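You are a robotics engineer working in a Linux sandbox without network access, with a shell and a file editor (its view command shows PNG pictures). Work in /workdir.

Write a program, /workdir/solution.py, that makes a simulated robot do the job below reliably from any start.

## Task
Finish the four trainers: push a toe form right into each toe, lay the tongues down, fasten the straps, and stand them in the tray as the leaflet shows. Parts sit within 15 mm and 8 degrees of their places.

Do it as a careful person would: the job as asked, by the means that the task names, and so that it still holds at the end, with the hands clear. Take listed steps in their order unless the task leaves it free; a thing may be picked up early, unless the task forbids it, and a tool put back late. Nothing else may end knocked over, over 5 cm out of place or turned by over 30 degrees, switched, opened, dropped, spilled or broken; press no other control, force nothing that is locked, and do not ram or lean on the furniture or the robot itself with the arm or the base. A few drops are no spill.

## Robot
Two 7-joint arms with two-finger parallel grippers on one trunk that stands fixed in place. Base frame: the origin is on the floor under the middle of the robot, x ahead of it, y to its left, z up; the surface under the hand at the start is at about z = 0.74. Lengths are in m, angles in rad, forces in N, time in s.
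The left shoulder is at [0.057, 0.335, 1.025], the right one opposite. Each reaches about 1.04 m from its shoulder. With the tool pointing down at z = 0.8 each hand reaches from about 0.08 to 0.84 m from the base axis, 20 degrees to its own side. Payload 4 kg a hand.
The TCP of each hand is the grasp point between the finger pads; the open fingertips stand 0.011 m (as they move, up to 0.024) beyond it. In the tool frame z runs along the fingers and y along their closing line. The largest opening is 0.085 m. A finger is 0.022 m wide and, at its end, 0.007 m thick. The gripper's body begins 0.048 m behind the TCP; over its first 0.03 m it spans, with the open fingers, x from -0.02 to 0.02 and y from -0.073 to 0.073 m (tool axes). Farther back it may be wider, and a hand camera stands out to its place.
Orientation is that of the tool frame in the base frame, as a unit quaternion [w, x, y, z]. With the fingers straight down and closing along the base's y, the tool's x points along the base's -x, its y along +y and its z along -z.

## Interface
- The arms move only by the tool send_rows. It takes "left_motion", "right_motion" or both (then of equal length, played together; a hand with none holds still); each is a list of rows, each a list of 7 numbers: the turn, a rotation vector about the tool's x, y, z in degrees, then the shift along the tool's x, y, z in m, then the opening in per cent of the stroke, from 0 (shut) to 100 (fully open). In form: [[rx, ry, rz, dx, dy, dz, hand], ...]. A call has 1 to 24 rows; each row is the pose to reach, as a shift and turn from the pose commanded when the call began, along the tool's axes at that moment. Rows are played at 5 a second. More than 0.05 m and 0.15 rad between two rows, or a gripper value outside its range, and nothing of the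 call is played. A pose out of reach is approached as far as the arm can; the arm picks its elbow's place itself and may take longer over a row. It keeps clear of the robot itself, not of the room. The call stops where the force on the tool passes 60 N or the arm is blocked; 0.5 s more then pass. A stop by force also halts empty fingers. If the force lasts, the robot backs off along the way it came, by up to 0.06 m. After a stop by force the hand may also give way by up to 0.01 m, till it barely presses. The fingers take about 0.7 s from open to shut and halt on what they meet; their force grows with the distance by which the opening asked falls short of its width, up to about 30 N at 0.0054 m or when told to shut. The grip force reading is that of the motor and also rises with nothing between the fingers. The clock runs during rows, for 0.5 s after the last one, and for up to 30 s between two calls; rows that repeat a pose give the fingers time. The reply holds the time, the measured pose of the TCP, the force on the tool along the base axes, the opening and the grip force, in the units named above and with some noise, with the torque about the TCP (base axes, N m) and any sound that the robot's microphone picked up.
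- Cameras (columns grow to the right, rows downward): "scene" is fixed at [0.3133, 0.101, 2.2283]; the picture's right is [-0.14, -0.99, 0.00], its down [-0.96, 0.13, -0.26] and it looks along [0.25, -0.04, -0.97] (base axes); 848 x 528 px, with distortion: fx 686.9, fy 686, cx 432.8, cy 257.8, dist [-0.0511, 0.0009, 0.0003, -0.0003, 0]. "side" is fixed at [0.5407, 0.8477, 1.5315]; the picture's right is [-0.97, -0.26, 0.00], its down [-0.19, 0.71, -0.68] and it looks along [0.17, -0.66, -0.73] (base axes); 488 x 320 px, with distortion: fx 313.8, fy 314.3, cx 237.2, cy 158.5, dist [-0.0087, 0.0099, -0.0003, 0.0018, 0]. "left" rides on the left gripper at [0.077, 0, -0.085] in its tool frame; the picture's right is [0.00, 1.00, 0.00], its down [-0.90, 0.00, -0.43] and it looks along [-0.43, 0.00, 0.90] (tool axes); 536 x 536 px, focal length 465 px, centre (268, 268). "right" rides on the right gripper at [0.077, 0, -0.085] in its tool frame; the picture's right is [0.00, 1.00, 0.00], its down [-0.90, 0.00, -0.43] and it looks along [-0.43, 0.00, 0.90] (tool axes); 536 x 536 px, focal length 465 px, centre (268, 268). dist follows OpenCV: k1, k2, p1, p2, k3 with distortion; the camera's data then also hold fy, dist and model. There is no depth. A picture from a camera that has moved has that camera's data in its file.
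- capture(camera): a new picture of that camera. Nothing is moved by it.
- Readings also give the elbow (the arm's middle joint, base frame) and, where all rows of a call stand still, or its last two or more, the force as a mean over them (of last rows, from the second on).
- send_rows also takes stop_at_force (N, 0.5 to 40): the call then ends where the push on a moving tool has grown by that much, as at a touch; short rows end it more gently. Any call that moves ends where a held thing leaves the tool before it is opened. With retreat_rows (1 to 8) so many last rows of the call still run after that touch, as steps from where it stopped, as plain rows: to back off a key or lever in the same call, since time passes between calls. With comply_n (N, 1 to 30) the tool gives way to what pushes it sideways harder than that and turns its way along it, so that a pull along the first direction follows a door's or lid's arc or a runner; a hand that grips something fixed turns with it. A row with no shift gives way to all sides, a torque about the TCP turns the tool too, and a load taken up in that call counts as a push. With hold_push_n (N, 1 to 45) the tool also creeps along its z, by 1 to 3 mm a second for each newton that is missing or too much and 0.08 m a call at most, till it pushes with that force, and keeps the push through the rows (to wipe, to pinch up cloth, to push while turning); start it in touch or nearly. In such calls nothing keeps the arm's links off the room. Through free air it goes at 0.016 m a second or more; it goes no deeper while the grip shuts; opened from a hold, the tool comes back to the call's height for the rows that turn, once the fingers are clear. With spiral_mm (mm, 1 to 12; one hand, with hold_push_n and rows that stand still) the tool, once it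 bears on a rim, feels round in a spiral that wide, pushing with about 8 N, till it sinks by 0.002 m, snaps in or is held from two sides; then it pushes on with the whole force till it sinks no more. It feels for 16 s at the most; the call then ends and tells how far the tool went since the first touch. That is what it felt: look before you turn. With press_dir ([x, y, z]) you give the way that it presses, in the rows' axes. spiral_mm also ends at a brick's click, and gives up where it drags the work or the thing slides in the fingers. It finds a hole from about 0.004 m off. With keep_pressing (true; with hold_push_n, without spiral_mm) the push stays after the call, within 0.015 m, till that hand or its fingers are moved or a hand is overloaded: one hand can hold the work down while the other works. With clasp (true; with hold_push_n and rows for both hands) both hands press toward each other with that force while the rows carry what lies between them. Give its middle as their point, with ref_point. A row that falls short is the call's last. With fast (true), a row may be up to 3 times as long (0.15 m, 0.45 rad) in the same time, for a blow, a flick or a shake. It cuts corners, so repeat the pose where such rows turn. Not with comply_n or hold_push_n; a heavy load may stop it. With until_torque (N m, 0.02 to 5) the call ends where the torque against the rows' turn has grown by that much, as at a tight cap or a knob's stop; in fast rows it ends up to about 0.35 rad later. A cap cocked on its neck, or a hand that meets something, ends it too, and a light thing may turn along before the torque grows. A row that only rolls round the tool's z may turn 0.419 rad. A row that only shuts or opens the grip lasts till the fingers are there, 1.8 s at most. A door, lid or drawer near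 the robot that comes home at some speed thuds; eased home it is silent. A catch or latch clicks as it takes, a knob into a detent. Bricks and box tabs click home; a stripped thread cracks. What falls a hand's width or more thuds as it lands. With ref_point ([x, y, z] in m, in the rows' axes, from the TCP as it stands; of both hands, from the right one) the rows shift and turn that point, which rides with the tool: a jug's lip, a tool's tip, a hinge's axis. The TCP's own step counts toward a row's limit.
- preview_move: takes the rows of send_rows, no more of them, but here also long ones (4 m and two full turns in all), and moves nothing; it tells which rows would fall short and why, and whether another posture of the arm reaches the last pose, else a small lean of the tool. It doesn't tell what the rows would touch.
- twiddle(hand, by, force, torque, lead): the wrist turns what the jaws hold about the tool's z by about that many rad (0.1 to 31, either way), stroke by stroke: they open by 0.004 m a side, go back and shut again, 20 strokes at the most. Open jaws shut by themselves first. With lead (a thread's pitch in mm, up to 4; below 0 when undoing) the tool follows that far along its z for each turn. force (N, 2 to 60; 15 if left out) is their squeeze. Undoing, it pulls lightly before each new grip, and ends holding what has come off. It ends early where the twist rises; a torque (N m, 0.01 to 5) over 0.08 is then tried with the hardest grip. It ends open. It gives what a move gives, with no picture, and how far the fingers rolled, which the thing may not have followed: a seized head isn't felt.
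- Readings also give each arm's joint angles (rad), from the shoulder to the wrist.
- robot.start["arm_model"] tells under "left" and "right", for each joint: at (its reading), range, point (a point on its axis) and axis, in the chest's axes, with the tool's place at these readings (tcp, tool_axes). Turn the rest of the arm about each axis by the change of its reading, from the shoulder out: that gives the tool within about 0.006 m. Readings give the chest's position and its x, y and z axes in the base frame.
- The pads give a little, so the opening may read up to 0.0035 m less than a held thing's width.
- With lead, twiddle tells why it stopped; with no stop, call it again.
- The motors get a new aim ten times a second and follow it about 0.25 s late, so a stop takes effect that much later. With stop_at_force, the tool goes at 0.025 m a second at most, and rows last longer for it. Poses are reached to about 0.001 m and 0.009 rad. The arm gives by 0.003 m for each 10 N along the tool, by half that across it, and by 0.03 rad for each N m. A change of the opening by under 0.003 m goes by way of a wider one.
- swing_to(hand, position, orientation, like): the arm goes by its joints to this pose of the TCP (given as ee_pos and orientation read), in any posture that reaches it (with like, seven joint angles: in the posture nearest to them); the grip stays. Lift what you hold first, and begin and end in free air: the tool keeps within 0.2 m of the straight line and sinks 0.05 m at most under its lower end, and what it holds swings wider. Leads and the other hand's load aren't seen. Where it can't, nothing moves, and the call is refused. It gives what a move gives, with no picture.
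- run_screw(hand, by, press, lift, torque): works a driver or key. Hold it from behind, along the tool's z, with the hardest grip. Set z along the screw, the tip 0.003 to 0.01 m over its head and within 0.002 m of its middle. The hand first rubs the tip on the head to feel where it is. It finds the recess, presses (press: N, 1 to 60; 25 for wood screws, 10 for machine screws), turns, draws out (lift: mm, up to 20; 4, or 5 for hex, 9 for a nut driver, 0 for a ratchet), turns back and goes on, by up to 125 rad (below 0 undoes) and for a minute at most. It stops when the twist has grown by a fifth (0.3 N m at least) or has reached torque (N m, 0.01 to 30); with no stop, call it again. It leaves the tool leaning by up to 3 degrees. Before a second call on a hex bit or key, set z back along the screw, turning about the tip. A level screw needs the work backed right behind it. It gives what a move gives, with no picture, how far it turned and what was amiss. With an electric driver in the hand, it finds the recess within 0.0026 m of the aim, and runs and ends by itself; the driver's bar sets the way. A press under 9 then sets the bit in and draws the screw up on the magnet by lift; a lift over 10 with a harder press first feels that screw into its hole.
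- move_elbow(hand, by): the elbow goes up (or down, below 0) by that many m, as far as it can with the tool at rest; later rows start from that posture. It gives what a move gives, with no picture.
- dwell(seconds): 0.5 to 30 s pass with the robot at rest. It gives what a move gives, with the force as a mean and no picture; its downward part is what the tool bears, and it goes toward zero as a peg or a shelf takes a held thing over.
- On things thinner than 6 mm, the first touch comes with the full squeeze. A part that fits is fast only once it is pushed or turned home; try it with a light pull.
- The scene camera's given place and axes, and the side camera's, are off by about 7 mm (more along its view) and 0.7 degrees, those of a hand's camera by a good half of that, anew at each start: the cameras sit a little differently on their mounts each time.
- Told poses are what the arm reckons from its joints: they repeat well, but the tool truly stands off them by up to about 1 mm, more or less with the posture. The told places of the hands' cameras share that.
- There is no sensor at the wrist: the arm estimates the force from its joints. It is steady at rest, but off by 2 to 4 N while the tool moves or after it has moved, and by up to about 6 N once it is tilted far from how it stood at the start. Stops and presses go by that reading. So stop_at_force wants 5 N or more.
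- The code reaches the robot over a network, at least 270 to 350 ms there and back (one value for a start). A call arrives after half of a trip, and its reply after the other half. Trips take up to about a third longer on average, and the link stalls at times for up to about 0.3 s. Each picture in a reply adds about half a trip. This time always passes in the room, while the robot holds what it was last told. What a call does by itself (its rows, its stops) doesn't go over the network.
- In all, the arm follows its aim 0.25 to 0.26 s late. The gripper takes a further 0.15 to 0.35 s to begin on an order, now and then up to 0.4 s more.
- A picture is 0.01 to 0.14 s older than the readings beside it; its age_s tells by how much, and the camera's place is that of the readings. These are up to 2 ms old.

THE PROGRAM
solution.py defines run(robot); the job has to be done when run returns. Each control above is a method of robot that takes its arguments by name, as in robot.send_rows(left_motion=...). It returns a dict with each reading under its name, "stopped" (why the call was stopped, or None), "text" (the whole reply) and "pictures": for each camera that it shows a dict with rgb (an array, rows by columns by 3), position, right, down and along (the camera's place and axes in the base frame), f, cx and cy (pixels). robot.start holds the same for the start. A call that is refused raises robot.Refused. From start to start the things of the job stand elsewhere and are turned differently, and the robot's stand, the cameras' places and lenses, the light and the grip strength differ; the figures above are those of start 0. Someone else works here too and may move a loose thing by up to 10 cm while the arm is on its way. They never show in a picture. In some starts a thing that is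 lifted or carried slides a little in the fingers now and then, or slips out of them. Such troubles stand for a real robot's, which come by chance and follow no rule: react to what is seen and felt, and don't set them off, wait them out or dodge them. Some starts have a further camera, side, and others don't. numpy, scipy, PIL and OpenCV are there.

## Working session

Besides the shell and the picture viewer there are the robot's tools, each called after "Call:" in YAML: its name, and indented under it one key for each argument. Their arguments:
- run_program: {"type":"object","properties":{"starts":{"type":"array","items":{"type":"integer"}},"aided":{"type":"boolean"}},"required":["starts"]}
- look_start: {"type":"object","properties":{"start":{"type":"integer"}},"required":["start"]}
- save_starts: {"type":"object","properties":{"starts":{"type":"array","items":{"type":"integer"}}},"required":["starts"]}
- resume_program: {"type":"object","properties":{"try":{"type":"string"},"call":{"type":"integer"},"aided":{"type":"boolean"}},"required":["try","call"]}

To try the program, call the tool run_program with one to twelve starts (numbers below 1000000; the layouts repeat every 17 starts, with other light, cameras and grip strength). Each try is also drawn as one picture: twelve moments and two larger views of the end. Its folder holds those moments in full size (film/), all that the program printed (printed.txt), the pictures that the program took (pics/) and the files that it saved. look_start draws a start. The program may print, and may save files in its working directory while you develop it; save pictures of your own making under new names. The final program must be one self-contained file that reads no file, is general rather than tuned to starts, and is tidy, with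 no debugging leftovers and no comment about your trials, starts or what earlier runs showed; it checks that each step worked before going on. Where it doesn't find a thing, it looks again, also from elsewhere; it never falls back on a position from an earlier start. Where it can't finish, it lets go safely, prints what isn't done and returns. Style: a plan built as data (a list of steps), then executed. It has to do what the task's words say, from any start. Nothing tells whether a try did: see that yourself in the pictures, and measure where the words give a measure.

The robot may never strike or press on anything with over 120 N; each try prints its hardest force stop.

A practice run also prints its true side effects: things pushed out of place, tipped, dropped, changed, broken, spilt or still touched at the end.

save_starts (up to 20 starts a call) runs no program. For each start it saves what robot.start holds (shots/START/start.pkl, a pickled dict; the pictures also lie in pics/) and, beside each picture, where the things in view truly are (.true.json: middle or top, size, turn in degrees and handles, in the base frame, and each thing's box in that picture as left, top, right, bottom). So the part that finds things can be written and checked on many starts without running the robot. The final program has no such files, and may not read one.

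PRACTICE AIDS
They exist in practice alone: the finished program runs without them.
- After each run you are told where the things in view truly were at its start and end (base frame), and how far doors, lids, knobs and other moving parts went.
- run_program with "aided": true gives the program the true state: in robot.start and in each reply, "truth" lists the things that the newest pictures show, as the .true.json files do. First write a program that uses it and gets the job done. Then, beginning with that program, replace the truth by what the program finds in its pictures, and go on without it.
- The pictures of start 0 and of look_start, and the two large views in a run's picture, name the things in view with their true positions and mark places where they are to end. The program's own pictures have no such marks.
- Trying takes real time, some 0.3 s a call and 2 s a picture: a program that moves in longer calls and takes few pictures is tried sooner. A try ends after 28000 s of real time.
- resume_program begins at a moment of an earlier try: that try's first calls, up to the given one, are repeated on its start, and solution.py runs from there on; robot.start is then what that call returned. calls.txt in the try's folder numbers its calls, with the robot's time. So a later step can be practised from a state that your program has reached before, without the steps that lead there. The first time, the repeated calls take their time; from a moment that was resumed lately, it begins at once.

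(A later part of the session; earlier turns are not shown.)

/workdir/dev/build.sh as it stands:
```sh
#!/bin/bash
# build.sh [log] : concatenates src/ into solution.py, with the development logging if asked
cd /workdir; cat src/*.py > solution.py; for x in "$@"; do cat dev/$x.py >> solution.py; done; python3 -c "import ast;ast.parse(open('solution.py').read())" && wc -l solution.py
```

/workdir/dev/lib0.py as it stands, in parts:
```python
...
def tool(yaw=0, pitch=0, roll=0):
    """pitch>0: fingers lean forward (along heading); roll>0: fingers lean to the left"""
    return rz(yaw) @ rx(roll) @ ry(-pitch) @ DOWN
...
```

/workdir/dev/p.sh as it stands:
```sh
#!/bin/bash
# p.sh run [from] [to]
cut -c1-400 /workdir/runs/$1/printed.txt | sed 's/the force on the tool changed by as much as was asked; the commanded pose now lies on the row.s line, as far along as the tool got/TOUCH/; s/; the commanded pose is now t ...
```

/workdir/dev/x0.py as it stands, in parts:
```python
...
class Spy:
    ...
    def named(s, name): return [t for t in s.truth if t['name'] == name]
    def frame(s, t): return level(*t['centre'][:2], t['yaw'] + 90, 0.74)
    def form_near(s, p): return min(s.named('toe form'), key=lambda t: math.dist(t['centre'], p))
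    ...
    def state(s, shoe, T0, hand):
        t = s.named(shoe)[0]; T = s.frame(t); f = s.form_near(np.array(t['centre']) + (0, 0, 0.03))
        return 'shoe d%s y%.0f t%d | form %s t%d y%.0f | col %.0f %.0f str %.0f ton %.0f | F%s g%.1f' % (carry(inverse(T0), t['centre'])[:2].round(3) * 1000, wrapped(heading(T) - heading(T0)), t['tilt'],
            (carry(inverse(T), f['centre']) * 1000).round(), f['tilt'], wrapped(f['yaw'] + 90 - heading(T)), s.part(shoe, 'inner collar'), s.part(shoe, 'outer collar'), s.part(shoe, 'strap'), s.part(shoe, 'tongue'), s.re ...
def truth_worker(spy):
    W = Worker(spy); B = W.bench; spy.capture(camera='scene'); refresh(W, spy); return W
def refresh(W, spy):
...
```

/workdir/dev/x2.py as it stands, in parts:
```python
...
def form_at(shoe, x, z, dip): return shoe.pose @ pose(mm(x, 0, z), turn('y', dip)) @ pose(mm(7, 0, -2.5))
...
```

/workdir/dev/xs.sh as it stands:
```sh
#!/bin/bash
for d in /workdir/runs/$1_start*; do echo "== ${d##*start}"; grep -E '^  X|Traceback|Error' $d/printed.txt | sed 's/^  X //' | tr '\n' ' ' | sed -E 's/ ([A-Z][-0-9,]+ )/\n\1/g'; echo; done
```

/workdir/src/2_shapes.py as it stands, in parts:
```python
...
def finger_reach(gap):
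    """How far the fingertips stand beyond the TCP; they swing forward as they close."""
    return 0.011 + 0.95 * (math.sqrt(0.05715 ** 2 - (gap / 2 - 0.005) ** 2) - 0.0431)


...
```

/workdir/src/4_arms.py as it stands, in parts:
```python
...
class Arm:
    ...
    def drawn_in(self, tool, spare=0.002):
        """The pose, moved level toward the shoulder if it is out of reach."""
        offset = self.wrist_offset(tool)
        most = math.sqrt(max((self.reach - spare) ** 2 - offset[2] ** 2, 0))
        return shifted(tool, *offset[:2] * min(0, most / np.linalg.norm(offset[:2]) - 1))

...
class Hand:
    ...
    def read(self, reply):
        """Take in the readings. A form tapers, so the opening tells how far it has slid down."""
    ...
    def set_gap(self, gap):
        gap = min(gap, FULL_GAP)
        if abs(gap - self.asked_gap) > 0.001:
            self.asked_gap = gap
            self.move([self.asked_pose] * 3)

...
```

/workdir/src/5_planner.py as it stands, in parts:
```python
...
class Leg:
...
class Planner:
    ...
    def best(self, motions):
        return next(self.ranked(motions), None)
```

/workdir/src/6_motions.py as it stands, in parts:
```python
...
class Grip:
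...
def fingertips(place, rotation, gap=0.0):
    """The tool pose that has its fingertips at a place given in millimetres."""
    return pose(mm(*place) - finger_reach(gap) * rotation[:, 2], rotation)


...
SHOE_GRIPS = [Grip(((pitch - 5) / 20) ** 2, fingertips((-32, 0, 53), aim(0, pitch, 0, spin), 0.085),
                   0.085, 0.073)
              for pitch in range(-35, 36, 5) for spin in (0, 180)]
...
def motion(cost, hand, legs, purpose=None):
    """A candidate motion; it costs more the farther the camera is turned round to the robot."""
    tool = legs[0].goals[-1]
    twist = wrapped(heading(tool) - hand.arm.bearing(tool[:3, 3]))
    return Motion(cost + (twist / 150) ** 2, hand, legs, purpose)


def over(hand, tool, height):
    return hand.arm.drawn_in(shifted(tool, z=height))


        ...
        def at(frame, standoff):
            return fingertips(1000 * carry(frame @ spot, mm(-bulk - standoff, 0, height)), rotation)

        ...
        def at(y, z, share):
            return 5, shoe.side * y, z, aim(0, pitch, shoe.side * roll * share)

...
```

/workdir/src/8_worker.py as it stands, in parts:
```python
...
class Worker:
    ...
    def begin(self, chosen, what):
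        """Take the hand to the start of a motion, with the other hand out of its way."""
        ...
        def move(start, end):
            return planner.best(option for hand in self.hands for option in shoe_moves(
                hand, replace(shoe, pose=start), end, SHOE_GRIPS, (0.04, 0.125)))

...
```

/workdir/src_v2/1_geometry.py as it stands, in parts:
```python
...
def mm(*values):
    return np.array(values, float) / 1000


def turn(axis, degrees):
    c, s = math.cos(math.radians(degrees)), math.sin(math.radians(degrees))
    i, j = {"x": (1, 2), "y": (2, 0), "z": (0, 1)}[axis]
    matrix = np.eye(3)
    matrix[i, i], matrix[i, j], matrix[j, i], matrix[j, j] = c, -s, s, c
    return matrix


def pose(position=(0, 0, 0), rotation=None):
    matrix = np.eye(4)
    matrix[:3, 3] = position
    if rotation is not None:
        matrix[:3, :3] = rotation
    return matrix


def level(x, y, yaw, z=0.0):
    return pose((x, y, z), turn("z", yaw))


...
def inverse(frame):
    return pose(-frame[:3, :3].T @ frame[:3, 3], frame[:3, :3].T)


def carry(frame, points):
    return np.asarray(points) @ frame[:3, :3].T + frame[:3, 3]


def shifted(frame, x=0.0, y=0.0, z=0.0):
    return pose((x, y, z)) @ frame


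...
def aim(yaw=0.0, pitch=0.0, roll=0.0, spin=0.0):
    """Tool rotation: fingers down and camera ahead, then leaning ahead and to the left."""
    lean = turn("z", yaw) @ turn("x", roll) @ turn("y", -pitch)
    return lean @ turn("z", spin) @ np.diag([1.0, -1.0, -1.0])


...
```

Call:
run_program:
  starts: [104,105]
  aided: true

```text
start 104: the program ran to its end; ended at 509 s after 200 calls; force stops 0; side effects: none; picture: runs/020_start104/film.png
truly, at the start (base frame, m): pair tray middle [0.651, 0.089, 0.752], turned -91.0 degrees; blue left trainer middle [0.661, 0.386, 0.793], turned -87.0 degrees; toe form middle [0.848, 0.585, 0.76], turned -87.0 degrees; blue right trainer middle [0.646, 0.547, 0.793], turned -110.0 degrees; toe form middle [0.846, 0.326, 0.76], turned 178.0 degrees; green left trainer middle [0.655, -0.377, 0.793], turned -68.0 degrees; toe form middle [0.85, -0.163, 0.76], turned -3.0 degrees; green right trainer middle [0.637, -0.209, 0.793], turned -97.0 degrees; toe form middle [0.969, -0.263, 0.76], turned -88.0 degrees; green right strap end middle [0.65, -0.133, 0.88], turned to 68.8 degrees (shut 0.0, open 70.0); green right inner collar middle [0.606, -0.177, 0.812], turned to -0.0 degrees (shut 0.0, open 28.0); green right tongue middle [0.661, -0.213, 0.845], turned to 60.0 degrees (shut 0.0, open 75.0); green right strap middle [0.647, -0.151, 0.824], turned to 86.0 degrees (shut 0.0, open 88.0); green right outer collar middle [0.599, -0.234, 0.812], turned to -0.0 degrees (shut 0.0, open 28.0); green left outer collar middle [0.612, -0.363, 0.812], turned to -0.0 degrees (shut 0.0, open 28.0); green left tongue middle [0.677, -0.368, 0.845], turned to 60.0 degrees (shut 0.0, open 75.0)
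truly, at the end (base frame, m): pair tray middle [0.651, 0.089, 0.752], turned -91.0 degrees; blue left trainer middle [0.683, 0.386, 0.793], turned -88.0 degrees; toe form middle [0.714, 0.522, 0.783], turned -110.0 degrees; blue right trainer middle [0.675, 0.539, 0.793], turned -110.0 degrees; toe form middle [0.733, 0.388, 0.783], turned -88.0 degrees; green left trainer middle [0.686, -0.367, 0.793], turned -67.0 degrees; toe form middle [0.656, -0.374, 0.835], turned -69.0 degrees; green right trainer middle [0.658, -0.211, 0.793], turned -97.0 degrees; toe form middle [0.708, -0.216, 0.783], turned -99.0 degrees; green left strap end middle [0.719, -0.44, 0.878], turned to 70.4 degrees (shut 0.0, open 70.0); green left outer collar middle [0.639, -0.347, 0.813], turned to 28.0 degrees (shut 0.0, open 28.0); green left tongue middle [0.707, -0.357, 0.845], turned to 59.9 degrees (shut 0.0, open 75.0); green left inner collar middle [0.666, -0.409, 0.813], turned to 15.3 degrees (shut 0.0, open 28.0); green left strap middle [0.711, -0.421, 0.824], turned to 88.0 degrees (shut 0.0, open 88.0); green right outer collar middle [0.62, -0.236, 0.812], turned to -0.0 degrees (shut 0.0, open 28.0); green right tongue middle [0.681, -0.215, 0.845], turned to 59.9 degrees (shut 0.0, open 75.0)
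truly, parts that move: green right strap end turns from 0 (shut) to 70 (open) degrees: 68.8 at the start, 68.8 to 69.5 on the way, 69.5 at the end; green right inner collar turns from 0 (shut) to 28 (open) degrees: -0 at the start, -0 to 13.5 on the way, -0 at the end; green right tongue turns from 0 (shut) to 75 (open) degrees: 60 at the start, 59.9 to 60 on the way, 59.9 at the end; green right strap turns from 0 (shut) to 88 (open) degrees: 86 at the start, 86 to 86.9 on the way, 86.9 at the end; green right outer collar turns from 0 (shut) to 28 (open) degrees: -0 at the start, -0 to 10.6 on the way, -0 at the end; green left outer collar turns from 0 (shut) to 28 (open) degrees: -0 at the start, -0 to 28 on the way, 28 at the end; green left tongue turns from 0 (shut) to 75 (open) degrees: 60 at the start, 59.9 to 60 on the way, 59.9 at the end; shoe box lid turns from 0 (shut) to 125 (open) degrees: -0 at the start, -0 to -0 on the way, -0 at the end
; cpu 22

start 105: the program ran to its end; ended at 634 s after 257 calls; force stops 0; side effects: none; picture: runs/020_start105/film.png
truly, at the start (base frame, m): pair tray middle [0.661, 0.083, 0.752], turned -90.0 degrees; blue left trainer middle [0.648, 0.397, 0.793], turned -86.0 degrees; toe form middle [0.966, 0.453, 0.76], turned 133.0 degrees; blue right trainer middle [0.628, 0.585, 0.793], turned -73.0 degrees; toe form middle [0.891, 0.305, 0.76], turned -169.0 degrees; green left trainer middle [0.642, -0.363, 0.793], turned -97.0 degrees; toe form middle [0.851, -0.193, 0.76], turned -1.0 degrees; green right trainer middle [0.643, -0.199, 0.793], turned -94.0 degrees; toe form middle [0.886, -0.339, 0.76], turned 127.0 degrees; green right strap end middle [0.651, -0.122, 0.88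], turned to 68.8 degrees (shut 0.0, open 70.0); green right inner collar middle [0.61, -0.169, 0.812], turned to -0.0 degrees (shut 0.0, open 28.0); green right tongue middle [0.667, -0.201, 0.845], turned to 60.0 degrees (shut 0.0, open 75.0); green right strap middle [0.649, -0.14, 0.824], turned to 86.0 degrees (shut 0.0, open 88.0); green right outer collar middle [0.607, -0.226, 0.812], turned to -0.0 degrees (shut 0.0, open 28.0); blue left strap end middle [0.657, 0.32, 0.88], turned to 68.8 degrees (shut 0.0, open 70.0); blue left inner collar middle [0.616, 0.367, 0.812], turned to -0.0 degrees (shut 0.0, open 28.0)
truly, at the end (base frame, m): pair tray middle [0.661, 0.083, 0.752], turned -90.0 degrees; blue left trainer middle [0.67, 0.398, 0.793], turned -87.0 degrees; toe form middle [0.622, 0.587, 0.79], turned -72.0 degrees; blue right trainer middle [0.632, 0.587, 0.793], turned -72.0 degrees; toe form middle [0.721, 0.401, 0.783], turned -86.0 degrees; green left trainer middle [0.642, -0.363, 0.793], turned -98.0 degrees; toe form middle [0.616, -0.359, 0.806], turned -47.0 degrees; green right trainer middle [0.662, -0.2, 0.793], turned -93.0 degrees; toe form middle [0.713, -0.202, 0.783], turned -95.0 degrees; green left strap end middle [0.634, -0.441, 0.879], turned to 69.0 degrees (shut 0.0, open 70.0); green left tongue middle [0.675, -0.367, 0.846], turned to 75.0 degrees (shut 0.0, open 75.0); green left inner collar middle [0.604, -0.386, 0.812], turned to -0.0 degrees (shut 0.0, open 28.0); green left outer collar middle [0.611, -0.33, 0.812], turned to -0.0 degrees (shut 0.0, open 28.0); green left strap middle [0.636, -0.423, 0.824], turned to 86.3 degrees (shut 0.0, open 88.0); green right outer collar middle [0.626, -0.228, 0.812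], turned to -0.0 degrees (shut 0.0, open 28.0); green right tongue middle [0.685, -0.202, 0.845], turned to 59.9 degrees (shut 0.0, open 75.0)
truly, parts that move: green right strap end turns from 0 (shut) to 70 (open) degrees: 68.8 at the start, 68.8 to 69.4 on the way, 69.4 at the end; green right inner collar turns from 0 (shut) to 28 (open) degrees: -0 at the start, -0 to 12.4 on the way, -0 at the end; green right tongue turns from 0 (shut) to 75 (open) degrees: 60 at the start, 59.9 to 60 on the way, 59.9 at the end; green right strap turns from 0 (shut) to 88 (open) degrees: 86 at the start, 86 to 86.8 on the way, 86.8 at the end; green right outer collar turns from 0 (shut) to 28 (open) degrees: -0 at the start, -0 to 10.7 on the way, -0 at the end; blue left strap end turns from 0 (shut) to 70 (open) degrees: 68.8 at the start, 68.8 to 69.2 on the way, 69.2 at the end; blue left inner collar turns from 0 (shut) to 28 (open) degrees: -0 at the start, -0 to 11.3 on the way, -0 at the end; blue left strap turns from 0 (shut) to 88 (open) degrees: 86 at the start, 86 to 86.6 on the way, 86.6 at the end
; cpu 37
```

```bash
cd /workdir; dev/xs.sh 020
```

```text
== 104
D40 down (-10,2,98 t58 y0 c13/6 s-1,-2 g56) turn (-19,-1,101 t41 y0 c12/10 s-1,1 g56) open (-20,-1,100 t41 y0 c11/11 s-1,1 g64) fork (-19,-1,100 t41 y0 c11/11 s-1,1 g41) 102 (-12,-0,87 t40 y0 c12/9 s4,0 g39) 89 (-7,-1,56 t17 y0 c0/0 s4,0 g38) 85 (-6,-1,56 t17 y0 c0/0 s4,0 g38) away (-6,-1,56 t17 y0 c0/0 s4,0 g46) push (42,-2,43 t0 y0 c0/0 s29,1 g0)
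D33 down (-10,1,99 t57 y0 c10/8 s-1,-1 g57) turn (-25,1,104 t33 y0 c11/11 s-1,-1 g57) open (-25,1,104 t33 y0 c11/11 s-1,-1 g64) fork (-25,1,104 t33 y0 c11/11 s-1,-1 g40) 102 (-16,1,91 t37 y0 c15/14 s9,-1 g40) 89 (-11,1,58 t19 y1 c0/0 s9,-1 g38) 85 (-11,1,58 t19 y1 c0/0 s9,-1 g38) away (-11,1,57 t19 y1 c0/0 s9,-1 g46) push (50,1,43 t1 y0 c0/0 s21,-2 g0)
D46 down (-11,1,99 t58 y0 c14/6 s-1,-1 g56) turn (-16,1,100 t46 y1 c12/10 s-1,0 g56) open (-16,-0,100 t47 y1 c11/10 s-1,0 g64) fork (-16,-0,100 t46 y1 c11/11 s-1,0 g41) 102 (-9,-0,85 t44 y1 c8/9 s-1,0 g40) 89 (-5,0,75 t38 y1 c3/4 s-1,0 g39) 85 (-2,1,71 t38 y1 c2/0 s-1,0 g38) away (-10,-1,57 t18 y0 c0/0 s-1,0 g46) push (50,1,43 t1 y-1 c0/0 s20,0 g0)
D26 down (-10,1,98 t58 y0 c11/8 s-1,-1 g56) turn (-32,2,106 t26 y1 c12/10 s-1,-1 g56) open (-32,1,106 t25 y1 c11/10 s-1,-1 g64) fork (-31,1,106 t25 y1 c10/11 s-1,-1 g41) 102 (-28,0,102 t23 y1 c14/14 s24,-0 g41) 89 (-30,3,97 t19 y0 c27/15 s29,-2 g43) 85 (-30,5,95 t19 y-2 c28/15 s32,-3 g43) away (-30,5,95 t19 y-2 c28/15 s32,-3 g46) push (-30,5,95 t19 y-2 c28/16 s32,-3 g0) 
== 105
D40 down (-12,-1,101 t53 y0 c10/9 s-2,0 g57) turn (-23,-1,103 t36 y-1 c11/12 s-1,1 g56) open (-23,-1,103 t37 y-1 c11/12 s-1,1 g64) fork (-23,-1,103 t36 y-1 c11/12 s-1,1 g40) 102 (-9,3,50 t18 y1 c0/0 s2,1 g38) 89 (-9,3,50 t18 y1 c0/0 s2,1 g38) 85 (-9,3,50 t18 y1 c0/0 s2,1 g38) away (-9,3,50 t18 y1 c0/0 s2,1 g46) push (-11,3,51 t18 y1 c0/0 s2,-0 g0)
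D33 down (-10,1,100 t54 y0 c9/9 s-3,-0 g56) turn (-27,2,104 t32 y0 c10/11 s-2,-1 g56) open (-27,2,104 t32 y0 c11/11 s-2,-1 g64) fork (-26,2,104 t32 y0 c11/11 s-2,-1 g40) 102 (-8,1,84 t42 y1 c8/8 s0,-1 g38) 89 (-1,0,75 t44 y1 c2/1 s0,-1 g38) 85 (-8,1,57 t17 y-1 c0/0 s0,-1 g38) away (-8,1,57 t18 y-1 c0/0 s0,-1 g46) push (51,0,43 t1 y1 c0/0 s19,-1 g0)
D46 down (-11,0,98 t58 y0 c12/9 s-0,-1 g56) turn (-16,-0,99 t46 y0 c12/10 s-0,0 g56) open (-16,-1,99 t46 y0 c11/11 s-0,0 g64) fork (-16,-1,98 t46 y0 c11/11 s-0,0 g41) 102 (-2,-1,76 t47 y0 c2/2 s-0,0 g38) 89 (-8,-3,56 t16 y0 c0/0 s-0,0 g38) 85 (-8,-3,56 t16 y0 c0/1 s-0,0 g38) away (-7,-2,56 t17 y0 c0/0 s-0,0 g46) push (51,-0,43 t1 y-1 c0/0 s19,-1 g0)
D26 down (-11,-0,97 t58 y0 c12/8 s-0,-0 g56) turn (-30,0,105 t26 y0 c12/11 s-0,-0 g56) open (-28,0,108 t25 y5 c0/3 s-0,-0 g64) fork (-27,0,75 t75 y50 c0/0 s-0,-0 g38) 102 (-27,0,75 t73 y46 c0/0 s-0,-0 g38) 89 (-28,-1,70 t70 y35 c0/0 s-0,-0 g39) 85 (-25,0,69 t69 y33 c0/0 s-0,-0 g40) away (-26,0,67 t77 y48 c0/0 s-0,-0 g46) push (-26,0,66 t79 y51 c0/0 s-0,-0 g0) 
```

```bash
cd /workdir && for s in 100 104 107 12; do echo == $s; dev/p.sh 019_start$s | grep -E "saw (blue|green).*form" | sed -E 's/ \([^)]*\) err/ /; s/T\/S //; s/\. / /g; s/ +/ /g; s/\.0,/,/g' | awk '{k=$3 $4; c[k]++; if(c[k]<=3) print}' | cut -c1-110 | head -12; done; grep -h "stroke:" runs/019_start104/detail.txt | sed -E 's/ trainer \([^)]*\)//; s/ z0.740 tilt0//; s/ +/ /g; s/\. / /g' | sed -n '5,8p'
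```

```text
== 100
 #94 saw blue right (1,0,-0.0) [60, 86.2] form [-10 -1 57.] tilt 19 = 50.0 0 0
 #105 saw blue right (1,-0,-0.0) [59.9, 87.0] form [51 -0 43.] tilt 1 = 3.0 0 0
 #192 saw blue left (0.3,-0,0.2) [60, 86.2] form [-8 1 57.] tilt 18 = 49.0 0 0
 #203 saw blue left (0.6,-0.3,-0.4) [59.9, 86.9] form [51 -0 43.] tilt 1 = 1.0 0 0
 #246 saw green right (-0.2,0.7,0.2) [60, 86.1] form [-12 -7 50.] tilt 17 = 61.0 0 0
 #255 saw green right (0.8,0.7,0.1) [60, 86.2] form [-12 -8 50.] tilt 17 = 61.0 0 0
 #264 saw green right (-0.9,-0,-0.0) [60, 86.3] form [-13 -7 50.] tilt 17 = 61.0 0 0
 #346 saw green left (-0.8,0.8,-0.1) [59.9, 86.3] form [-9 2 57.] tilt 18 = 50.0 0 0
 #357 saw green left (-0.3,0.9,-0.5) [59.9, 86.6] form [51 0 43.] tilt 1 = 2.0 0 0
 #360 saw blue right (0.5,0.3,0.0) [59.9, 87.0] form [51 -0 43.] tilt 1 = 2.0 0 0
 #373 saw blue left (1.1,-0.4,-0.2) [59.9, 86.9] form [51 -0 43.] tilt 1 = 2.0 0 0
 #387 saw green left (-0.3,1.2,-0.3) [59.9, 86.6] form [51 0 43.] tilt 1 = 2.0 0 0
== 104
 #60 saw blue right (1.3,0.5,-0.6) [60, 86.2] form [-8 -1 57.] tilt 18 = 50.0 0 0
 #71 saw blue right (0.5,0.5,0.6) [59.9, 86.4] form [50 0 43.] tilt 1 = 1.0 0 0
 #123 saw blue left (0.4,-0,-0.2) [60, 86.1] form [-13 1 58.] tilt 19 = 53.0 0 0
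 #132 saw blue left (0.9,-0.1,0.1) [60, 86.1] form [-13 1 59.] tilt 13 = 57.0 0 0
 #141 saw blue left (1.9,0.4,0.2) [60, 86.2] form [-17 1 62.] tilt 3 = inf 0 0
 #202 saw green right (-0,0.5,-0.3) [60, 86.2] form [-9 -1 57.] tilt 18 = 49.0 0 0
 #213 saw green right (1.8,0.1,0.3) [59.9, 86.4] form [50 0 43.] tilt 1 = 2.0 0 0
 #266 saw green left (-0.3,1,0.0) [60, 86.2] form [-13 2 58.] tilt 19 = 55.0 0 0
 #277 saw green left (0.3,0.9,-0.1) [59.9, 86.3] form [50 -0 43.] tilt 1 = 2.0 0 0
 #280 saw blue right (0.4,0.2,0.7) [59.9, 86.4] form [50 0 43.] tilt 1 = 2.0 0 0
 #294 saw green right (0.8,0.2,0.4) [59.9, 86.4] form [50 0 43.] tilt 1 = 1.0 0 0
 #307 saw green left (0.4,0.4,-0.5) [59.9, 86.3] form [50 -0 43.] tilt 1 = 2.0 0 0
== 107
 #43 saw blue right (0.1,0.7,-0.2) [60, 86.2] form [-13 -1 58.] tilt 19 = 53.0 0 0
 #52 saw blue right (-0.9,-1,0.4) [60, 86.3] form [-11 -2 57.] tilt 19 = 51.0 0 0
 #61 saw blue right (0.1,0.5,0.4) [60, 86.4] form [-9 -1 57.] tilt 18 = 50.0 0 0
 #137 saw blue left (-0.5,-0.4,0.7) [60, 86.3] form [-9 2 57.] tilt 18 = 49.0 0 0
 #148 saw blue left (-0,-0.6,-0.1) [59.9, 86.6] form [50 -0 43.] tilt 1 = 2.0 0 0
== 12
 #79 saw blue right (0.1,0.6,-0.0) [60, 86.3] form [-8 -1 57.] tilt 18 = 49.0 0 0
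 #90 saw blue right (0.3,0.6,-0.0) [59.9, 87.5] form [51 1 43.] tilt 1 = 1.0 0 0
 #142 saw blue left (0.9,-0.1,-0.1) [60, 72.2] form [24 -1 42.] tilt 2 = 26.0 0 0
 #153 saw blue left (1,-0,0.0) [60, 72.4] form [53 1 43.] tilt 1 = -1.0 0 0
 #374 saw green right (0.6,-0.5,-0.5) [60, 86.2] form [-9 -1 57.] tilt 18 = 49.0 0 0
#126 t326 stroke:1654 l [0.586 0.382 0.885] g0.0 F[-0.6, -0.5, 0.8] | blue left err(0.4,-0.0,-0.2) T/S [60.0, 86.1] form [-13 1 58.] tilt 19
#128 t329 stroke:1656 l [0.585 0.383 0.856] g0.0 F[-0.4, 0.3, 0.1] | blue left err(-0.6,-0.0,-0.2) T/S [60.0, 86.1] form [-13 1 59.] tilt 13
#135 t344 stroke:1654 l [0.587 0.382 0.886] g0.0 F[-0.7, -0.4, -0.3] | blue left err(0.9,-0.1,0.1) T/S [60.0, 86.1] form [-13 1 59.] tilt 13
#137 t348 stroke:1656 l [0.587 0.382 0.842] g0.0 F[0.8, 0.7, 1.2] | blue left err(-0.1,-0.1,0.1) T/S [60.0, 86.2] form [-17 1 62.] tilt 4
```

```bash
cd /workdir
cat > dev/x3.py <<'E'
def variant(W, hand, shoe, k, say):
    P = lambda *a: form_at(shoe, *a) @ inverse(hand.load.pose)
    tip = lambda x, z, p=0, y=0: shoe.pose @ fingertips((x, y, z), aim(pitch=p), hand.asked_gap)
    def go(*p):
        ok = hand.move([tip(*p)], 0.005, touch=9); at = carry(inverse(shoe.pose) @ hand.pose, (0, 0, finger_reach(hand.gap))) * 1000
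        say('%d/%d' % p[:2] + ('' if ok else '!%.0f/%.0f' % (at[0], at[2])))
    hand.move([P(-30, 95, 58), P(-30.5, 92.5, 52), P(-33.5, 92.5, 47)], 0.005, touch=8)
    hand.load = None; hand.set_gap(0.064); say(f'V{k}')
    hand.move([tip(-47.5, 121, 3)], 0.008); hand.set_gap(0.038)
    y = (0, 0, 3, -4)[k]
    hand.move([tip(-38, 102, 3, y)], 0.005, touch=10); go(-35, 88, 8, y)
    if k == 0:
        for p in ((-30, 80, 12), (-24, 72, 15), (-16, 64, 15), (-8, 58, 15)): go(*p)
    elif k in (1, 2):
        hand.move([tip(-55, 90)], 0.008); hand.set_gap(0.026)
        for p in ((-58, 80), (-35, 74), (-55, 72), (-58, 52), (-35, 50), (-15, 50)): go(*p)
    hand.move([shifted(hand.asked_pose, z=0.06)], 0.008); hand.set_gap(0); say('up')
    t = [t for t in hand.robot.truth if t['name'] == str(shoe)][0]; shoe.pose = level(*t['centre'][:2], t['yaw'] + 90, 0.74)
    hand.move([tip(-80, 130)])
    for p in ((-80, 87), (-75, 82), (-75, 55), (2, 50)):
        if k == 3 or p[0] > 0: go(*p)
        else: hand.move([tip(*p)], 0.005, touch=9)
    if k == 1:
        t = [t for t in hand.robot.truth if t['name'] == str(shoe)][0]; shoe.pose = level(*t['centre'][:2], t['yaw'] + 90, 0.74)
        for x in (-79, -82, -86):
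            hand.move([shifted(hand.asked_pose, z=0.03), tip(-70, 115), tip(x, 115)], 0.01); go(x, 55)
    hand.move([shifted(hand.asked_pose, z=0.03)], 0.01)
E
dev/build.sh log x2 x3
```

```text
1982 solution.py
```

Call:
run_program:
  starts: [104,105]
  aided: true

```text
start 104: the program ran to its end; ended at 557 s after 230 calls; force stops 0; side effects: fin navy r form is still touched; picture: runs/021_start104/film.png
truly, at the start (base frame, m): pair tray middle [0.651, 0.089, 0.752], turned -91.0 degrees; blue left trainer middle [0.661, 0.386, 0.793], turned -87.0 degrees; toe form middle [0.848, 0.585, 0.76], turned -87.0 degrees; blue right trainer middle [0.646, 0.547, 0.793], turned -110.0 degrees; toe form middle [0.846, 0.326, 0.76], turned 178.0 degrees; green left trainer middle [0.655, -0.377, 0.793], turned -68.0 degrees; toe form middle [0.85, -0.163, 0.76], turned -3.0 degrees; green right trainer middle [0.637, -0.209, 0.793], turned -97.0 degrees; toe form middle [0.969, -0.263, 0.76], turned -88.0 degrees; green right strap end middle [0.65, -0.133, 0.88], turned to 68.8 degrees (shut 0.0, open 70.0); green right inner collar middle [0.606, -0.177, 0.812], turned to -0.0 degrees (shut 0.0, open 28.0); green right tongue middle [0.661, -0.213, 0.845], turned to 60.0 degrees (shut 0.0, open 75.0); green right strap middle [0.647, -0.151, 0.824], turned to 86.0 degrees (shut 0.0, open 88.0); green right outer collar middle [0.599, -0.234, 0.812], turned to -0.0 degrees (shut 0.0, open 28.0); green left outer collar middle [0.612, -0.363, 0.812], turned to -0.0 degrees (shut 0.0, open 28.0); green left tongue middle [0.677, -0.368, 0.845], turned to 60.0 degrees (shut 0.0, open 75.0)
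truly, at the end (base frame, m): pair tray middle [0.651, 0.089, 0.752], turned -91.0 degrees; blue left trainer middle [0.645, 0.387, 0.793], turned -85.0 degrees; toe form middle [0.713, 0.521, 0.783], turned -110.0 degrees; blue right trainer middle [0.674, 0.537, 0.793], turned -110.0 degrees; toe form middle [0.494, 0.329, 1.073], turned -90.0 degrees; green left trainer middle [0.655, -0.377, 0.793], turned -67.0 degrees; toe form middle [0.634, -0.379, 0.791], turned -67.0 degrees; green right trainer middle [0.652, -0.21, 0.793], turned -100.0 degrees; toe form middle [0.702, -0.219, 0.783], turned -100.0 degrees; green left strap end middle [0.688, -0.448, 0.879], turned to 69.2 degrees (shut 0.0, open 70.0); green left tongue middle [0.677, -0.367, 0.845], turned to 60.0 degrees (shut 0.0, open 75.0); green left outer collar middle [0.612, -0.363, 0.812], turned to -0.0 degrees (shut 0.0, open 28.0); green left inner collar middle [0.634, -0.416, 0.812], turned to -0.0 degrees (shut 0.0, open 28.0); green left strap middle [0.681, -0.431, 0.824], turned to 86.5 degrees (shut 0.0, open 88.0); green right outer collar middle [0.613, -0.233, 0.812], turned to -0.0 degrees (shut 0.0, open 28.0); green right tongue middle [0.676, -0.215, 0.845], turned to 59.9 degrees (shut 0.0, open 75.0)
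truly, parts that move: green right strap end turns from 0 (shut) to 70 (open) degrees: 68.8 at the start, 68.8 to 69.5 on the way, 69.5 at the end; green right inner collar turns from 0 (shut) to 28 (open) degrees: -0 at the start, -0 to 11.7 on the way, -0 at the end; green right tongue turns from 0 (shut) to 75 (open) degrees: 60 at the start, 59.9 to 60 on the way, 59.9 at the end; green right strap turns from 0 (shut) to 88 (open) degrees: 86 at the start, 86 to 86.9 on the way, 86.9 at the end; green right outer collar turns from 0 (shut) to 28 (open) degrees: -0 at the start, -0 to 10.6 on the way, -0 at the end; green left outer collar turns from 0 (shut) to 28 (open) degrees: -0 at the start, -0 to 10.3 on the way, -0 at the end; green left tongue turns from 0 (shut) to 75 (open) degrees: 60 at the start, 60 to 60 on the way, 60 at the end; shoe box lid turns from 0 (shut) to 125 (open) degrees: -0 at the start, -0 to -0 on the way, -0 at the end
; cpu 23

start 105: the program ran to its end; ended at 649 s after 269 calls; force stops 0; side effects: none; picture: runs/021_start105/film.png
truly, at the start (base frame, m): pair tray middle [0.661, 0.083, 0.752], turned -90.0 degrees; blue left trainer middle [0.648, 0.397, 0.793], turned -86.0 degrees; toe form middle [0.966, 0.453, 0.76], turned 133.0 degrees; blue right trainer middle [0.628, 0.585, 0.793], turned -73.0 degrees; toe form middle [0.891, 0.305, 0.76], turned -169.0 degrees; green left trainer middle [0.642, -0.363, 0.793], turned -97.0 degrees; toe form middle [0.851, -0.193, 0.76], turned -1.0 degrees; green right trainer middle [0.643, -0.199, 0.793], turned -94.0 degrees; toe form middle [0.886, -0.339, 0.76], turned 127.0 degrees; green right strap end middle [0.651, -0.122, 0.88],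 turned to 68.8 degrees (shut 0.0, open 70.0); green right inner collar middle [0.61, -0.169, 0.812], turned to -0.0 degrees (shut 0.0, open 28.0); green right tongue middle [0.667, -0.201, 0.845], turned to 60.0 degrees (shut 0.0, open 75.0); green right strap middle [0.649, -0.14, 0.824], turned to 86.0 degrees (shut 0.0, open 88.0); green right outer collar middle [0.607, -0.226, 0.812], turned to -0.0 degrees (shut 0.0, open 28.0); blue left strap end middle [0.657, 0.32, 0.88], turned to 68.8 degrees (shut 0.0, open 70.0); blue left inner collar middle [0.616, 0.367, 0.812], turned to -0.0 degrees (shut 0.0, open 28.0)
truly, at the end (base frame, m): pair tray middle [0.661, 0.083, 0.752], turned -90.0 degrees; blue left trainer middle [0.677, 0.399, 0.793], turned -86.0 degrees; toe form middle [0.624, 0.589, 0.791], turned -75.0 degrees; blue right trainer middle [0.644, 0.592, 0.793], turned -73.0 degrees; toe form middle [0.706, 0.403, 0.782], turned -85.0 degrees; green left trainer middle [0.647, -0.362, 0.793], turned -98.0 degrees; toe form middle [0.631, -0.353, 0.791], turned -94.0 degrees; green right trainer middle [0.669, -0.198, 0.793], turned -93.0 degrees; toe form middle [0.72, -0.201, 0.783], turned -93.0 degrees; green left strap end middle [0.64, -0.44, 0.879], turned to 69.3 degrees (shut 0.0, open 70.0); green left tongue middle [0.67, -0.365, 0.845], turned to 60.0 degrees (shut 0.0, open 75.0); green left inner collar middle [0.609, -0.385, 0.812], turned to -0.0 degrees (shut 0.0, open 28.0); green left outer collar middle [0.616, -0.329, 0.812], turned to -0.0 degrees (shut 0.0, open 28.0); green left strap middle [0.642, -0.422, 0.824], turned to 86.6 degrees (shut 0.0, open 88.0); green right outer collar middle [0.633, -0.225, 0.812],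 turned to -0.0 degrees (shut 0.0, open 28.0); green right tongue middle [0.693, -0.2, 0.845], turned to 59.9 degrees (shut 0.0, open 75.0)
truly, parts that move: green right strap end turns from 0 (shut) to 70 (open) degrees: 68.8 at the start, 68.8 to 69.5 on the way, 69.5 at the end; green right inner collar turns from 0 (shut) to 28 (open) degrees: -0 at the start, -0 to 13 on the way, -0 at the end; green right tongue turns from 0 (shut) to 75 (open) degrees: 60 at the start, 59.9 to 60 on the way, 59.9 at the end; green right strap turns from 0 (shut) to 88 (open) degrees: 86 at the start, 86 to 86.9 on the way, 86.9 at the end; green right outer collar turns from 0 (shut) to 28 (open) degrees: -0 at the start, -0 to 10.6 on the way, -0 at the end; blue left strap end turns from 0 (shut) to 70 (open) degrees: 68.8 at the start, 68.8 to 70.2 on the way, 70.2 at the end; blue left inner collar turns from 0 (shut) to 28 (open) degrees: -0 at the start, -0 to 12.3 on the way, -0 at the end; blue left strap turns from 0 (shut) to 88 (open) degrees: 86 at the start, 86 to 87.7 on the way, 87.7 at the end
; cpu 36
```

```bash
cd /workdir; dev/xs.sh 021
```

```text
== 104
V0 (-15,-0,99 t47 y0 c11/10 s-1,0 g64) -35/88!-39/95 (-2,-2,55 t16 y0 c0/0 s-1,0 g38) -30/80!-32/88 (-2,-2,55 t16 y0 c2/0 s-1,0 g38) -24/72!-29/85 (-3,-2,55 t16 y0 c8/5 s-0,0 g38) -16/64!-29/85 (-3,-2,55 t16 y0 c9/4 s-0,0 g38) -8/58!-29/85 (-3,-1,55 t16 y0 c10/4 s0,-0 g38) up (-3,-1,55 t16 y0 c0/0 s0,-0 g0) 2/50 (42,-2,43 t0 y0 c0/0 s29,-0 g0)
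V1 (-15,1,99 t47 y1 c10/10 s0,-0 g65) -35/88 (0,-0,74 t42 y1 c4/0 s0,-0 g41) -58/80 (-14,1,71 t37 y0 c8/8 s-8,-1 g39) -35/74!-50/83 (-8,0,70 t35 y0 c9/7 s-5,-0 g39) -55/72!-50/83 (-8,0,71 t35 y0 c8/6 s-5,-0 g39) -58/52!-50/83 (-8,-1,70 t35 y0 c11/7 s-5,-0 g39) -35/50!-49/83 (-7,0,70 t35 y0 c9/7 s-5,-0 g39) -15/50!-46/83 (-6,-1,70 t35 y-1 c11/6 s-2,-0 g39) up (-11,1,109 t55 y-1 c8/8 s-7,-1 g34) 2/50!-73/112 (-26,2,103 t10 y0 c17/13 s0,0 g30) -79/55!-79/115 (-28,-1,110 t4 y-1 c0/0 s-2,1 g30) -82/55!-81/115 (-27,-2,109 t4 y-1 c0/0 s-5,2 g29) -86/55!-87/115 (-27,-2,109 t4 y0 c0/0 s-10,3 g29)
V2 (-16,-1,100 t47 y0 c11/11 s-1,1 g64) -35/88 (-1,1,73 t41 y-1 c6/0 s-1,1 g40) -58/80!-55/84 (-12,-1,58 t19 y-1 c0/0 s-3,0 g26) -35/74!-46/79 (-13,-2,58 t19 y0 c1/3 s2,1 g26) -55/72!-49/78 (-13,-2,59 t16 y-1 c6/4 s0,2 g26) -58/52!-49/77 (-13,-2,59 t14 y-1 c4/6 s0,2 g26) -35/50!-47/77 (-12,-2,58 t15 y-1 c10/5 s0,2 g26) -15/50!-46/77 (-11,-2,58 t16 y-1 c9/5 s-1,2 g26) up (-12,-3,58 t15 y-1 c0/0 s-1,2 g0) 2/50 (51,-0,43 t1 y-1 c0/0 s18,-1 g0)
V3 (-17,0,99 t47 y0 c11/10 s-0,-0 g64) -35/88!-37/89 (-20,7,51 t18 y4 c0/0 s-1,-1 g38) up (-20,7,51 t19 y4 c0/0 s-1,-1 g0) -80/87 (-20,7,51 t19 y4 c0/0 s0,0 g0) -75/82 (-20,7,51 t19 y4 c0/0 s0,0 g0) -75/55!-74/68 (-23,7,53 t19 y1 c0/0 s0,0 g0) 2/50!-67/68 (-22,7,52 t19 y1 c0/0 s0,1 g0) 
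== 105
V0 (-15,-1,100 t48 y0 c11/10 s-2,0 g64) -35/88 (-14,-0,58 t19 y1 c0/0 s2,0 g38) -30/80!-34/87 (-15,0,58 t19 y1 c0/0 s4,-0 g38) -24/72!-31/87 (-15,0,58 t20 y1 c0/0 s7,-0 g38) -16/64!-32/86 (-13,1,58 t20 y1 c0/0 s10,-0 g38) -8/58!-30/86 (-14,-0,58 t20 y1 c0/0 s13,0 g38) up (-14,-0,58 t20 y1 c0/0 s13,0 g0) 2/50!-68/69 (-22,5,53 t20 y-3 c0/0 s3,1 g0)
V1 (-15,1,99 t47 y0 c10/10 s-2,-1 g64) -35/88 (2,1,71 t39 y0 c1/0 s-2,-1 g38) -58/80 (-7,1,57 t16 y0 c0/0 s-2,-1 g26) -35/74!-49/79 (-7,1,57 t18 y0 c3/3 s2,-1 g26) -55/72!-52/78 (-7,1,56 t18 y0 c7/6 s-0,-1 g26) -58/52!-50/78 (-7,1,56 t18 y0 c5/7 s-0,-1 g26) -35/50!-49/78 (-6,1,56 t17 y0 c6/8 s-0,-1 g26) -15/50!-46/77 (-5,1,56 t17 y0 c8/6 s-0,-1 g26) up (-5,1,56 t17 y0 c0/0 s-1,-1 g0) 2/50 (29,2,42 t1 y1 c0/0 s38,0 g0) -79/55!-81/81 (29,2,42 t1 y1 c0/0 s-5,-1 g0) -82/55 (30,2,42 t1 y1 c0/0 s-6,0 g0) -86/55 (29,2,42 t1 y1 c0/0 s-7,0 g0)
V2 (-16,-0,99 t47 y0 c11/11 s-0,-1 g64) -35/88 (-13,-1,58 t19 y0 c0/0 s-0,-1 g38) -58/80 (-13,-1,58 t19 y0 c0/0 s-0,-1 g26) -35/74!-47/79 (-13,-1,58 t19 y-1 c4/3 s4,0 g26) -55/72!-49/78 (-13,-2,59 t16 y-1 c5/5 s3,1 g26) -58/52!-48/78 (-13,-2,59 t16 y-1 c5/5 s3,1 g26) -35/50!-46/78 (-13,-2,60 t14 y-1 c4/6 s6,1 g26) -15/50!-45/78 (-13,-2,60 t14 y-1 c4/6 s8,2 g26) up (-12,-2,58 t19 y-1 c0/0 s7,2 g0) 2/50 (51,-0,43 t1 y0 c0/0 s19,-1 g0)
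V3 (-16,1,100 t46 y1 c10/10 s-0,-1 g64) -35/88 (1,0,72 t40 y2 c8/0 s0,-2 g38) up (-16,7,51 t18 y4 c0/0 s0,-2 g0) -80/87 (-16,7,51 t18 y4 c0/0 s0,0 g0) -75/82 (-16,7,51 t18 y4 c0/0 s0,0 g0) -75/55!-76/68 (-19,7,52 t18 y2 c0/0 s0,0 g0) 2/50!-60/67 (-19,6,52 t18 y3 c3/0 s5,3 g0) 
```

```bash
cd /workdir
tail -2 runs/021_start105/calls.txt | cut -c1-150
cat > dev/x1.py <<'E'
def experiment(spy):
    W = truth_worker(spy); B = W.bench; W.glance = lambda *a: None
    for s in B.shoes: s.shortfall = 20
    get = lambda n: [s for s in B.shoes if str(s) == n][0]
    short = lambda name, T0, hand: ' | '.join(spy.state(name, T0, hand).split(' | ')[:2]).replace('. ', ' ').replace('  ', ' ')
    name = 'blue left trainer'; shoe = get(name); T0 = shoe.pose
    hand, (lead, *_) = W.begin(W.best(form_pushes, shoe), ''); hand.move(lead)
    tip = lambda x, y, z: spy.frame(spy.named(name)[0]) @ fingertips((x, y, z), aim())
    hand.move([tip(-60, 0, 50)], 0.005, touch=9); print('A start', short(name, T0, hand))
    for y, z, step in ((0, 50, 0.005), (4, 50, 0.005), (-4, 50, 0.005), (0, 40, 0.005), (0, 50, 0.03)):
        f = spy.form_near(T0[:3, 3]); x = 1000 * carry(inverse(spy.frame(spy.named(name)[0])), f['centre'])[0]
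        if x > 48: break
        hand.move([tip(x - 78, y, z)], 0.008); hand.move([tip(x - 60, y, z)], step); print(y, z, step, short(name, T0, hand))
    hand.move([tip(-45, 0, 55), tip(-45, 0, 130)], 0.012); refresh(W, spy)
    for name in ('blue right trainer', 'green left trainer'):
        shoe = get(name); T0 = shoe.pose
        def tips(hand, shoe):
            for grip in SHOE_GRIPS:
                way = [shoe.pose @ pose(mm(110, 0, 12), turn('y', a)) @ pose(mm(-110, 0, 0)) @ grip.tool for a in (0, 15, 20, 25, 30, 35, 40, 45)]
                way = [hand.arm.drawn_in(shifted(w, *(-shoe.pose[:2, 0] * 0.012 * k))) for k, w in enumerate(way)]
                b = shoe.pose @ grip.tool
                yield motion(grip.cost, hand, [Leg([over(hand, b, 0.06)], grip.opening, shoe), Leg([b], grip.opening, shoe), Leg(way, grip.width)], grip)
        ch = W.best(tips, shoe)
        if not ch: print(name, 'no way'); continue
        hand, (hover, down, way, leave) = W.begin(ch, ''); hand.move(hover); hand.move(down, 0.005, touch=12); hand.set_gap(0)
        print(name, 'cost %.1f pitch %.0f' % (ch.cost, math.degrees(math.asin(ch.purpose.tool[0, 2]))), short(name, T0, hand))
        for w in way:
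            hand.move([w], 0.015); S = hand.pose @ inverse(ch.purpose.tool); f = spy.form_near(carry(S, mm(0, 0, 45))); t = spy.named(name)[0]
            print('  tilt', t['tilt'], (1000 * carry(inverse(S), t['centre'])).round(), (1000 * carry(inverse(S), f['centre'])).round(), 'g%.1f' % (1000 * hand.gap))
        hand.move(way[::-1], 0.015); hand.move(down, 0.005, touch=7); hand.set_gap(0.085); hand.move(hover); print('  end', short(name, T0, hand))
E
dev/build.sh x0 x1
```

```text
267 646.7 s send_rows
268 649.2 s send_rows
1892 solution.py
```

Call:
resume_program:
  try: "021_start105"
  call: 269
  aided: true

```text
refused: call: 1 to 268 in that try
```

```bash
cd /workdir; dev/p.sh 022_start105
```

```text
cut: /workdir/runs/022_start105/printed.txt: No such file or directory
```

Call:
resume_program:
  try: "021_start105"
  call: 268
  aided: true

```text
start 105: the program ran to its end; ended at 715 s after 36 calls; force stops 0; side effects: none; picture: runs/022_start105/film.png
truly, at the start (base frame, m): pair tray middle [0.661, 0.083, 0.752], turned -90.0 degrees; blue left trainer middle [0.648, 0.397, 0.793], turned -86.0 degrees; toe form middle [0.966, 0.453, 0.76], turned 133.0 degrees; blue right trainer middle [0.628, 0.585, 0.793], turned -73.0 degrees; toe form middle [0.891, 0.305, 0.76], turned -169.0 degrees; green left trainer middle [0.642, -0.363, 0.793], turned -97.0 degrees; toe form middle [0.851, -0.193, 0.76], turned -1.0 degrees; green right trainer middle [0.643, -0.199, 0.793], turned -94.0 degrees; toe form middle [0.886, -0.339, 0.76], turned 127.0 degrees; green right strap end middle [0.651, -0.122, 0.88], turned to 68.8 degrees (shut 0.0, open 70.0); green right inner collar middle [0.61, -0.169, 0.812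], turned to -0.0 degrees (shut 0.0, open 28.0); green right tongue middle [0.667, -0.201, 0.845], turned to 60.0 degrees (shut 0.0, open 75.0); green right strap middle [0.649, -0.14, 0.824], turned to 86.0 degrees (shut 0.0, open 88.0); green right outer collar middle [0.607, -0.226, 0.812], turned to -0.0 degrees (shut 0.0, open 28.0); blue left strap end middle [0.657, 0.32, 0.88], turned to 68.8 degrees (shut 0.0, open 70.0); blue left inner collar middle [0.616, 0.367, 0.812], turned to -0.0 degrees (shut 0.0, open 28.0)
truly, at the end (base frame, m): pair tray middle [0.661, 0.083, 0.752], turned -90.0 degrees; blue left trainer middle [0.603, 0.419, 0.793], turned -75.0 degrees; toe form middle [0.683, 0.603, 0.782], turned -73.0 degrees; blue right trainer middle [0.667, 0.6, 0.793], turned -73.0 degrees; toe form middle [0.579, 0.419, 0.792], turned -78.0 degrees; green left trainer middle [0.652, -0.367, 0.793], turned -97.0 degrees; toe form middle [0.8, -0.18, 0.76], turned -7.0 degrees; green right trainer middle [0.657, -0.197, 0.793], turned -94.0 degrees; toe form middle [0.659, -0.193, 0.846], turned -77.0 degrees; green left outer collar middle [0.62, -0.334, 0.812], turned to -0.0 degrees (shut 0.0, open 28.0); green left inner collar middle [0.614, -0.39, 0.812], turned to -0.0 degrees (shut 0.0, open 28.0); green left tongue middle [0.675, -0.369, 0.845], turned to 60.0 degrees (shut 0.0, open 75.0); green left strap middle [0.647, -0.426, 0.824], turned to 86.3 degrees (shut 0.0, open 88.0); green left strap end middle [0.646, -0.444, 0.879], turned to 69.0 degrees (shut 0.0, open 70.0); green right outer collar middle [0.62, -0.224, 0.812], turned to 0.8 degrees (shut 0.0, open 28.0); green right tongue middle [0.687, -0.2, 0.846], turned to 70.3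 degrees (shut 0.0, open 75.0)
truly, parts that move: green right strap end turns from 0 (shut) to 70 (open) degrees: 68.8 at the start, 68.8 to 70.4 on the way, 70.4 at the end; green right inner collar turns from 0 (shut) to 28 (open) degrees: -0 at the start, -0 to 16.5 on the way, 0.7 at the end; green right tongue turns from 0 (shut) to 75 (open) degrees: 60 at the start, 59.9 to 70.3 on the way, 70.3 at the end; green right strap turns from 0 (shut) to 88 (open) degrees: 86 at the start, 86 to 88 on the way, 88 at the end; green right outer collar turns from 0 (shut) to 28 (open) degrees: -0 at the start, -0 to 28 on the way, 0.8 at the end; blue left strap end turns from 0 (shut) to 70 (open) degrees: 68.8 at the start, 68.8 to 70.4 on the way, 70.4 at the end; blue left inner collar turns from 0 (shut) to 28 (open) degrees: -0 at the start, -0 to 12.5 on the way, -0 at the end; blue left strap turns from 0 (shut) to 88 (open) degrees: 86 at the start, 86 to 88 on the way, 88 at the end
t110 y20
```

```bash
cd /workdir; dev/p.sh 022_start105
```

```text
   #6 STOP stopped in row 14 (left hand): the force on the tool changed by as muc
A start shoe d[ 0 -0.] y0 t0 | form [-23  7 52.] t19 y-1
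0 50 0.005 shoe d[-14  4.] y2 t0 | form [-24  7 53.] t18 y-3
4 50 0.005 shoe d[-29  9.] y3 t0 | form [-23  6 53.] t19 y-2
-4 50 0.005 shoe d[-44 12.] y6 t0 | form [-24  6 53.] t19 y-3
0 40 0.005 shoe d[-47 15.] y8 t0 | form [-24  6 53.] t18 y-3
0 50 0.03 shoe d[-63 17.] y10 t0 | form [-24  6 53.] t19 y-2
blue right no way
green left cost 2.0 pitch 25 shoe d[ 0 -1.] y0 t0 | form [-10 173 106.] t110 y19
  tilt 0 [ 1. -2. 53.] [ -9. 172.  93.] g73.2
  tilt 16 [ 0. -1. 52.] [-18. 172.  64.] g73.2
  tilt 21 [ 1. -2. 52.] [-12. 172.  56.] g73.2
  tilt 26 [ 0. -1. 52.] [ -5. 171.  51.] g73.2
  tilt 31 [ 1. -2. 52.] [  1. 172.  45.] g73.2
  tilt 36 [ 1. -1. 52.] [  8. 172.  43.] g73.2
  tilt 41 [ 1. -1. 52.] [ 14. 171.  41.] g73.2
  tilt 46 [ 1. -1. 52.] [ 18. 172.  41.] g73.2
  end shoe d[ 1 -2.] y-1 t0 | form [-14 174 106.] t110 y20
```

```bash
cd /workdir && python3 - <<'E'
s=open('dev/x1.py').read()
s=s.replace("name = 'blue left trainer'; shoe","name = 'blue right trainer'; shoe").replace("for name in ('blue right trainer', 'green left trainer'):","for name in ('blue left trainer',):")
open('dev/x1.py','w').write(s)
E
dev/build.sh x0 x1
```

```text
1892 solution.py
```

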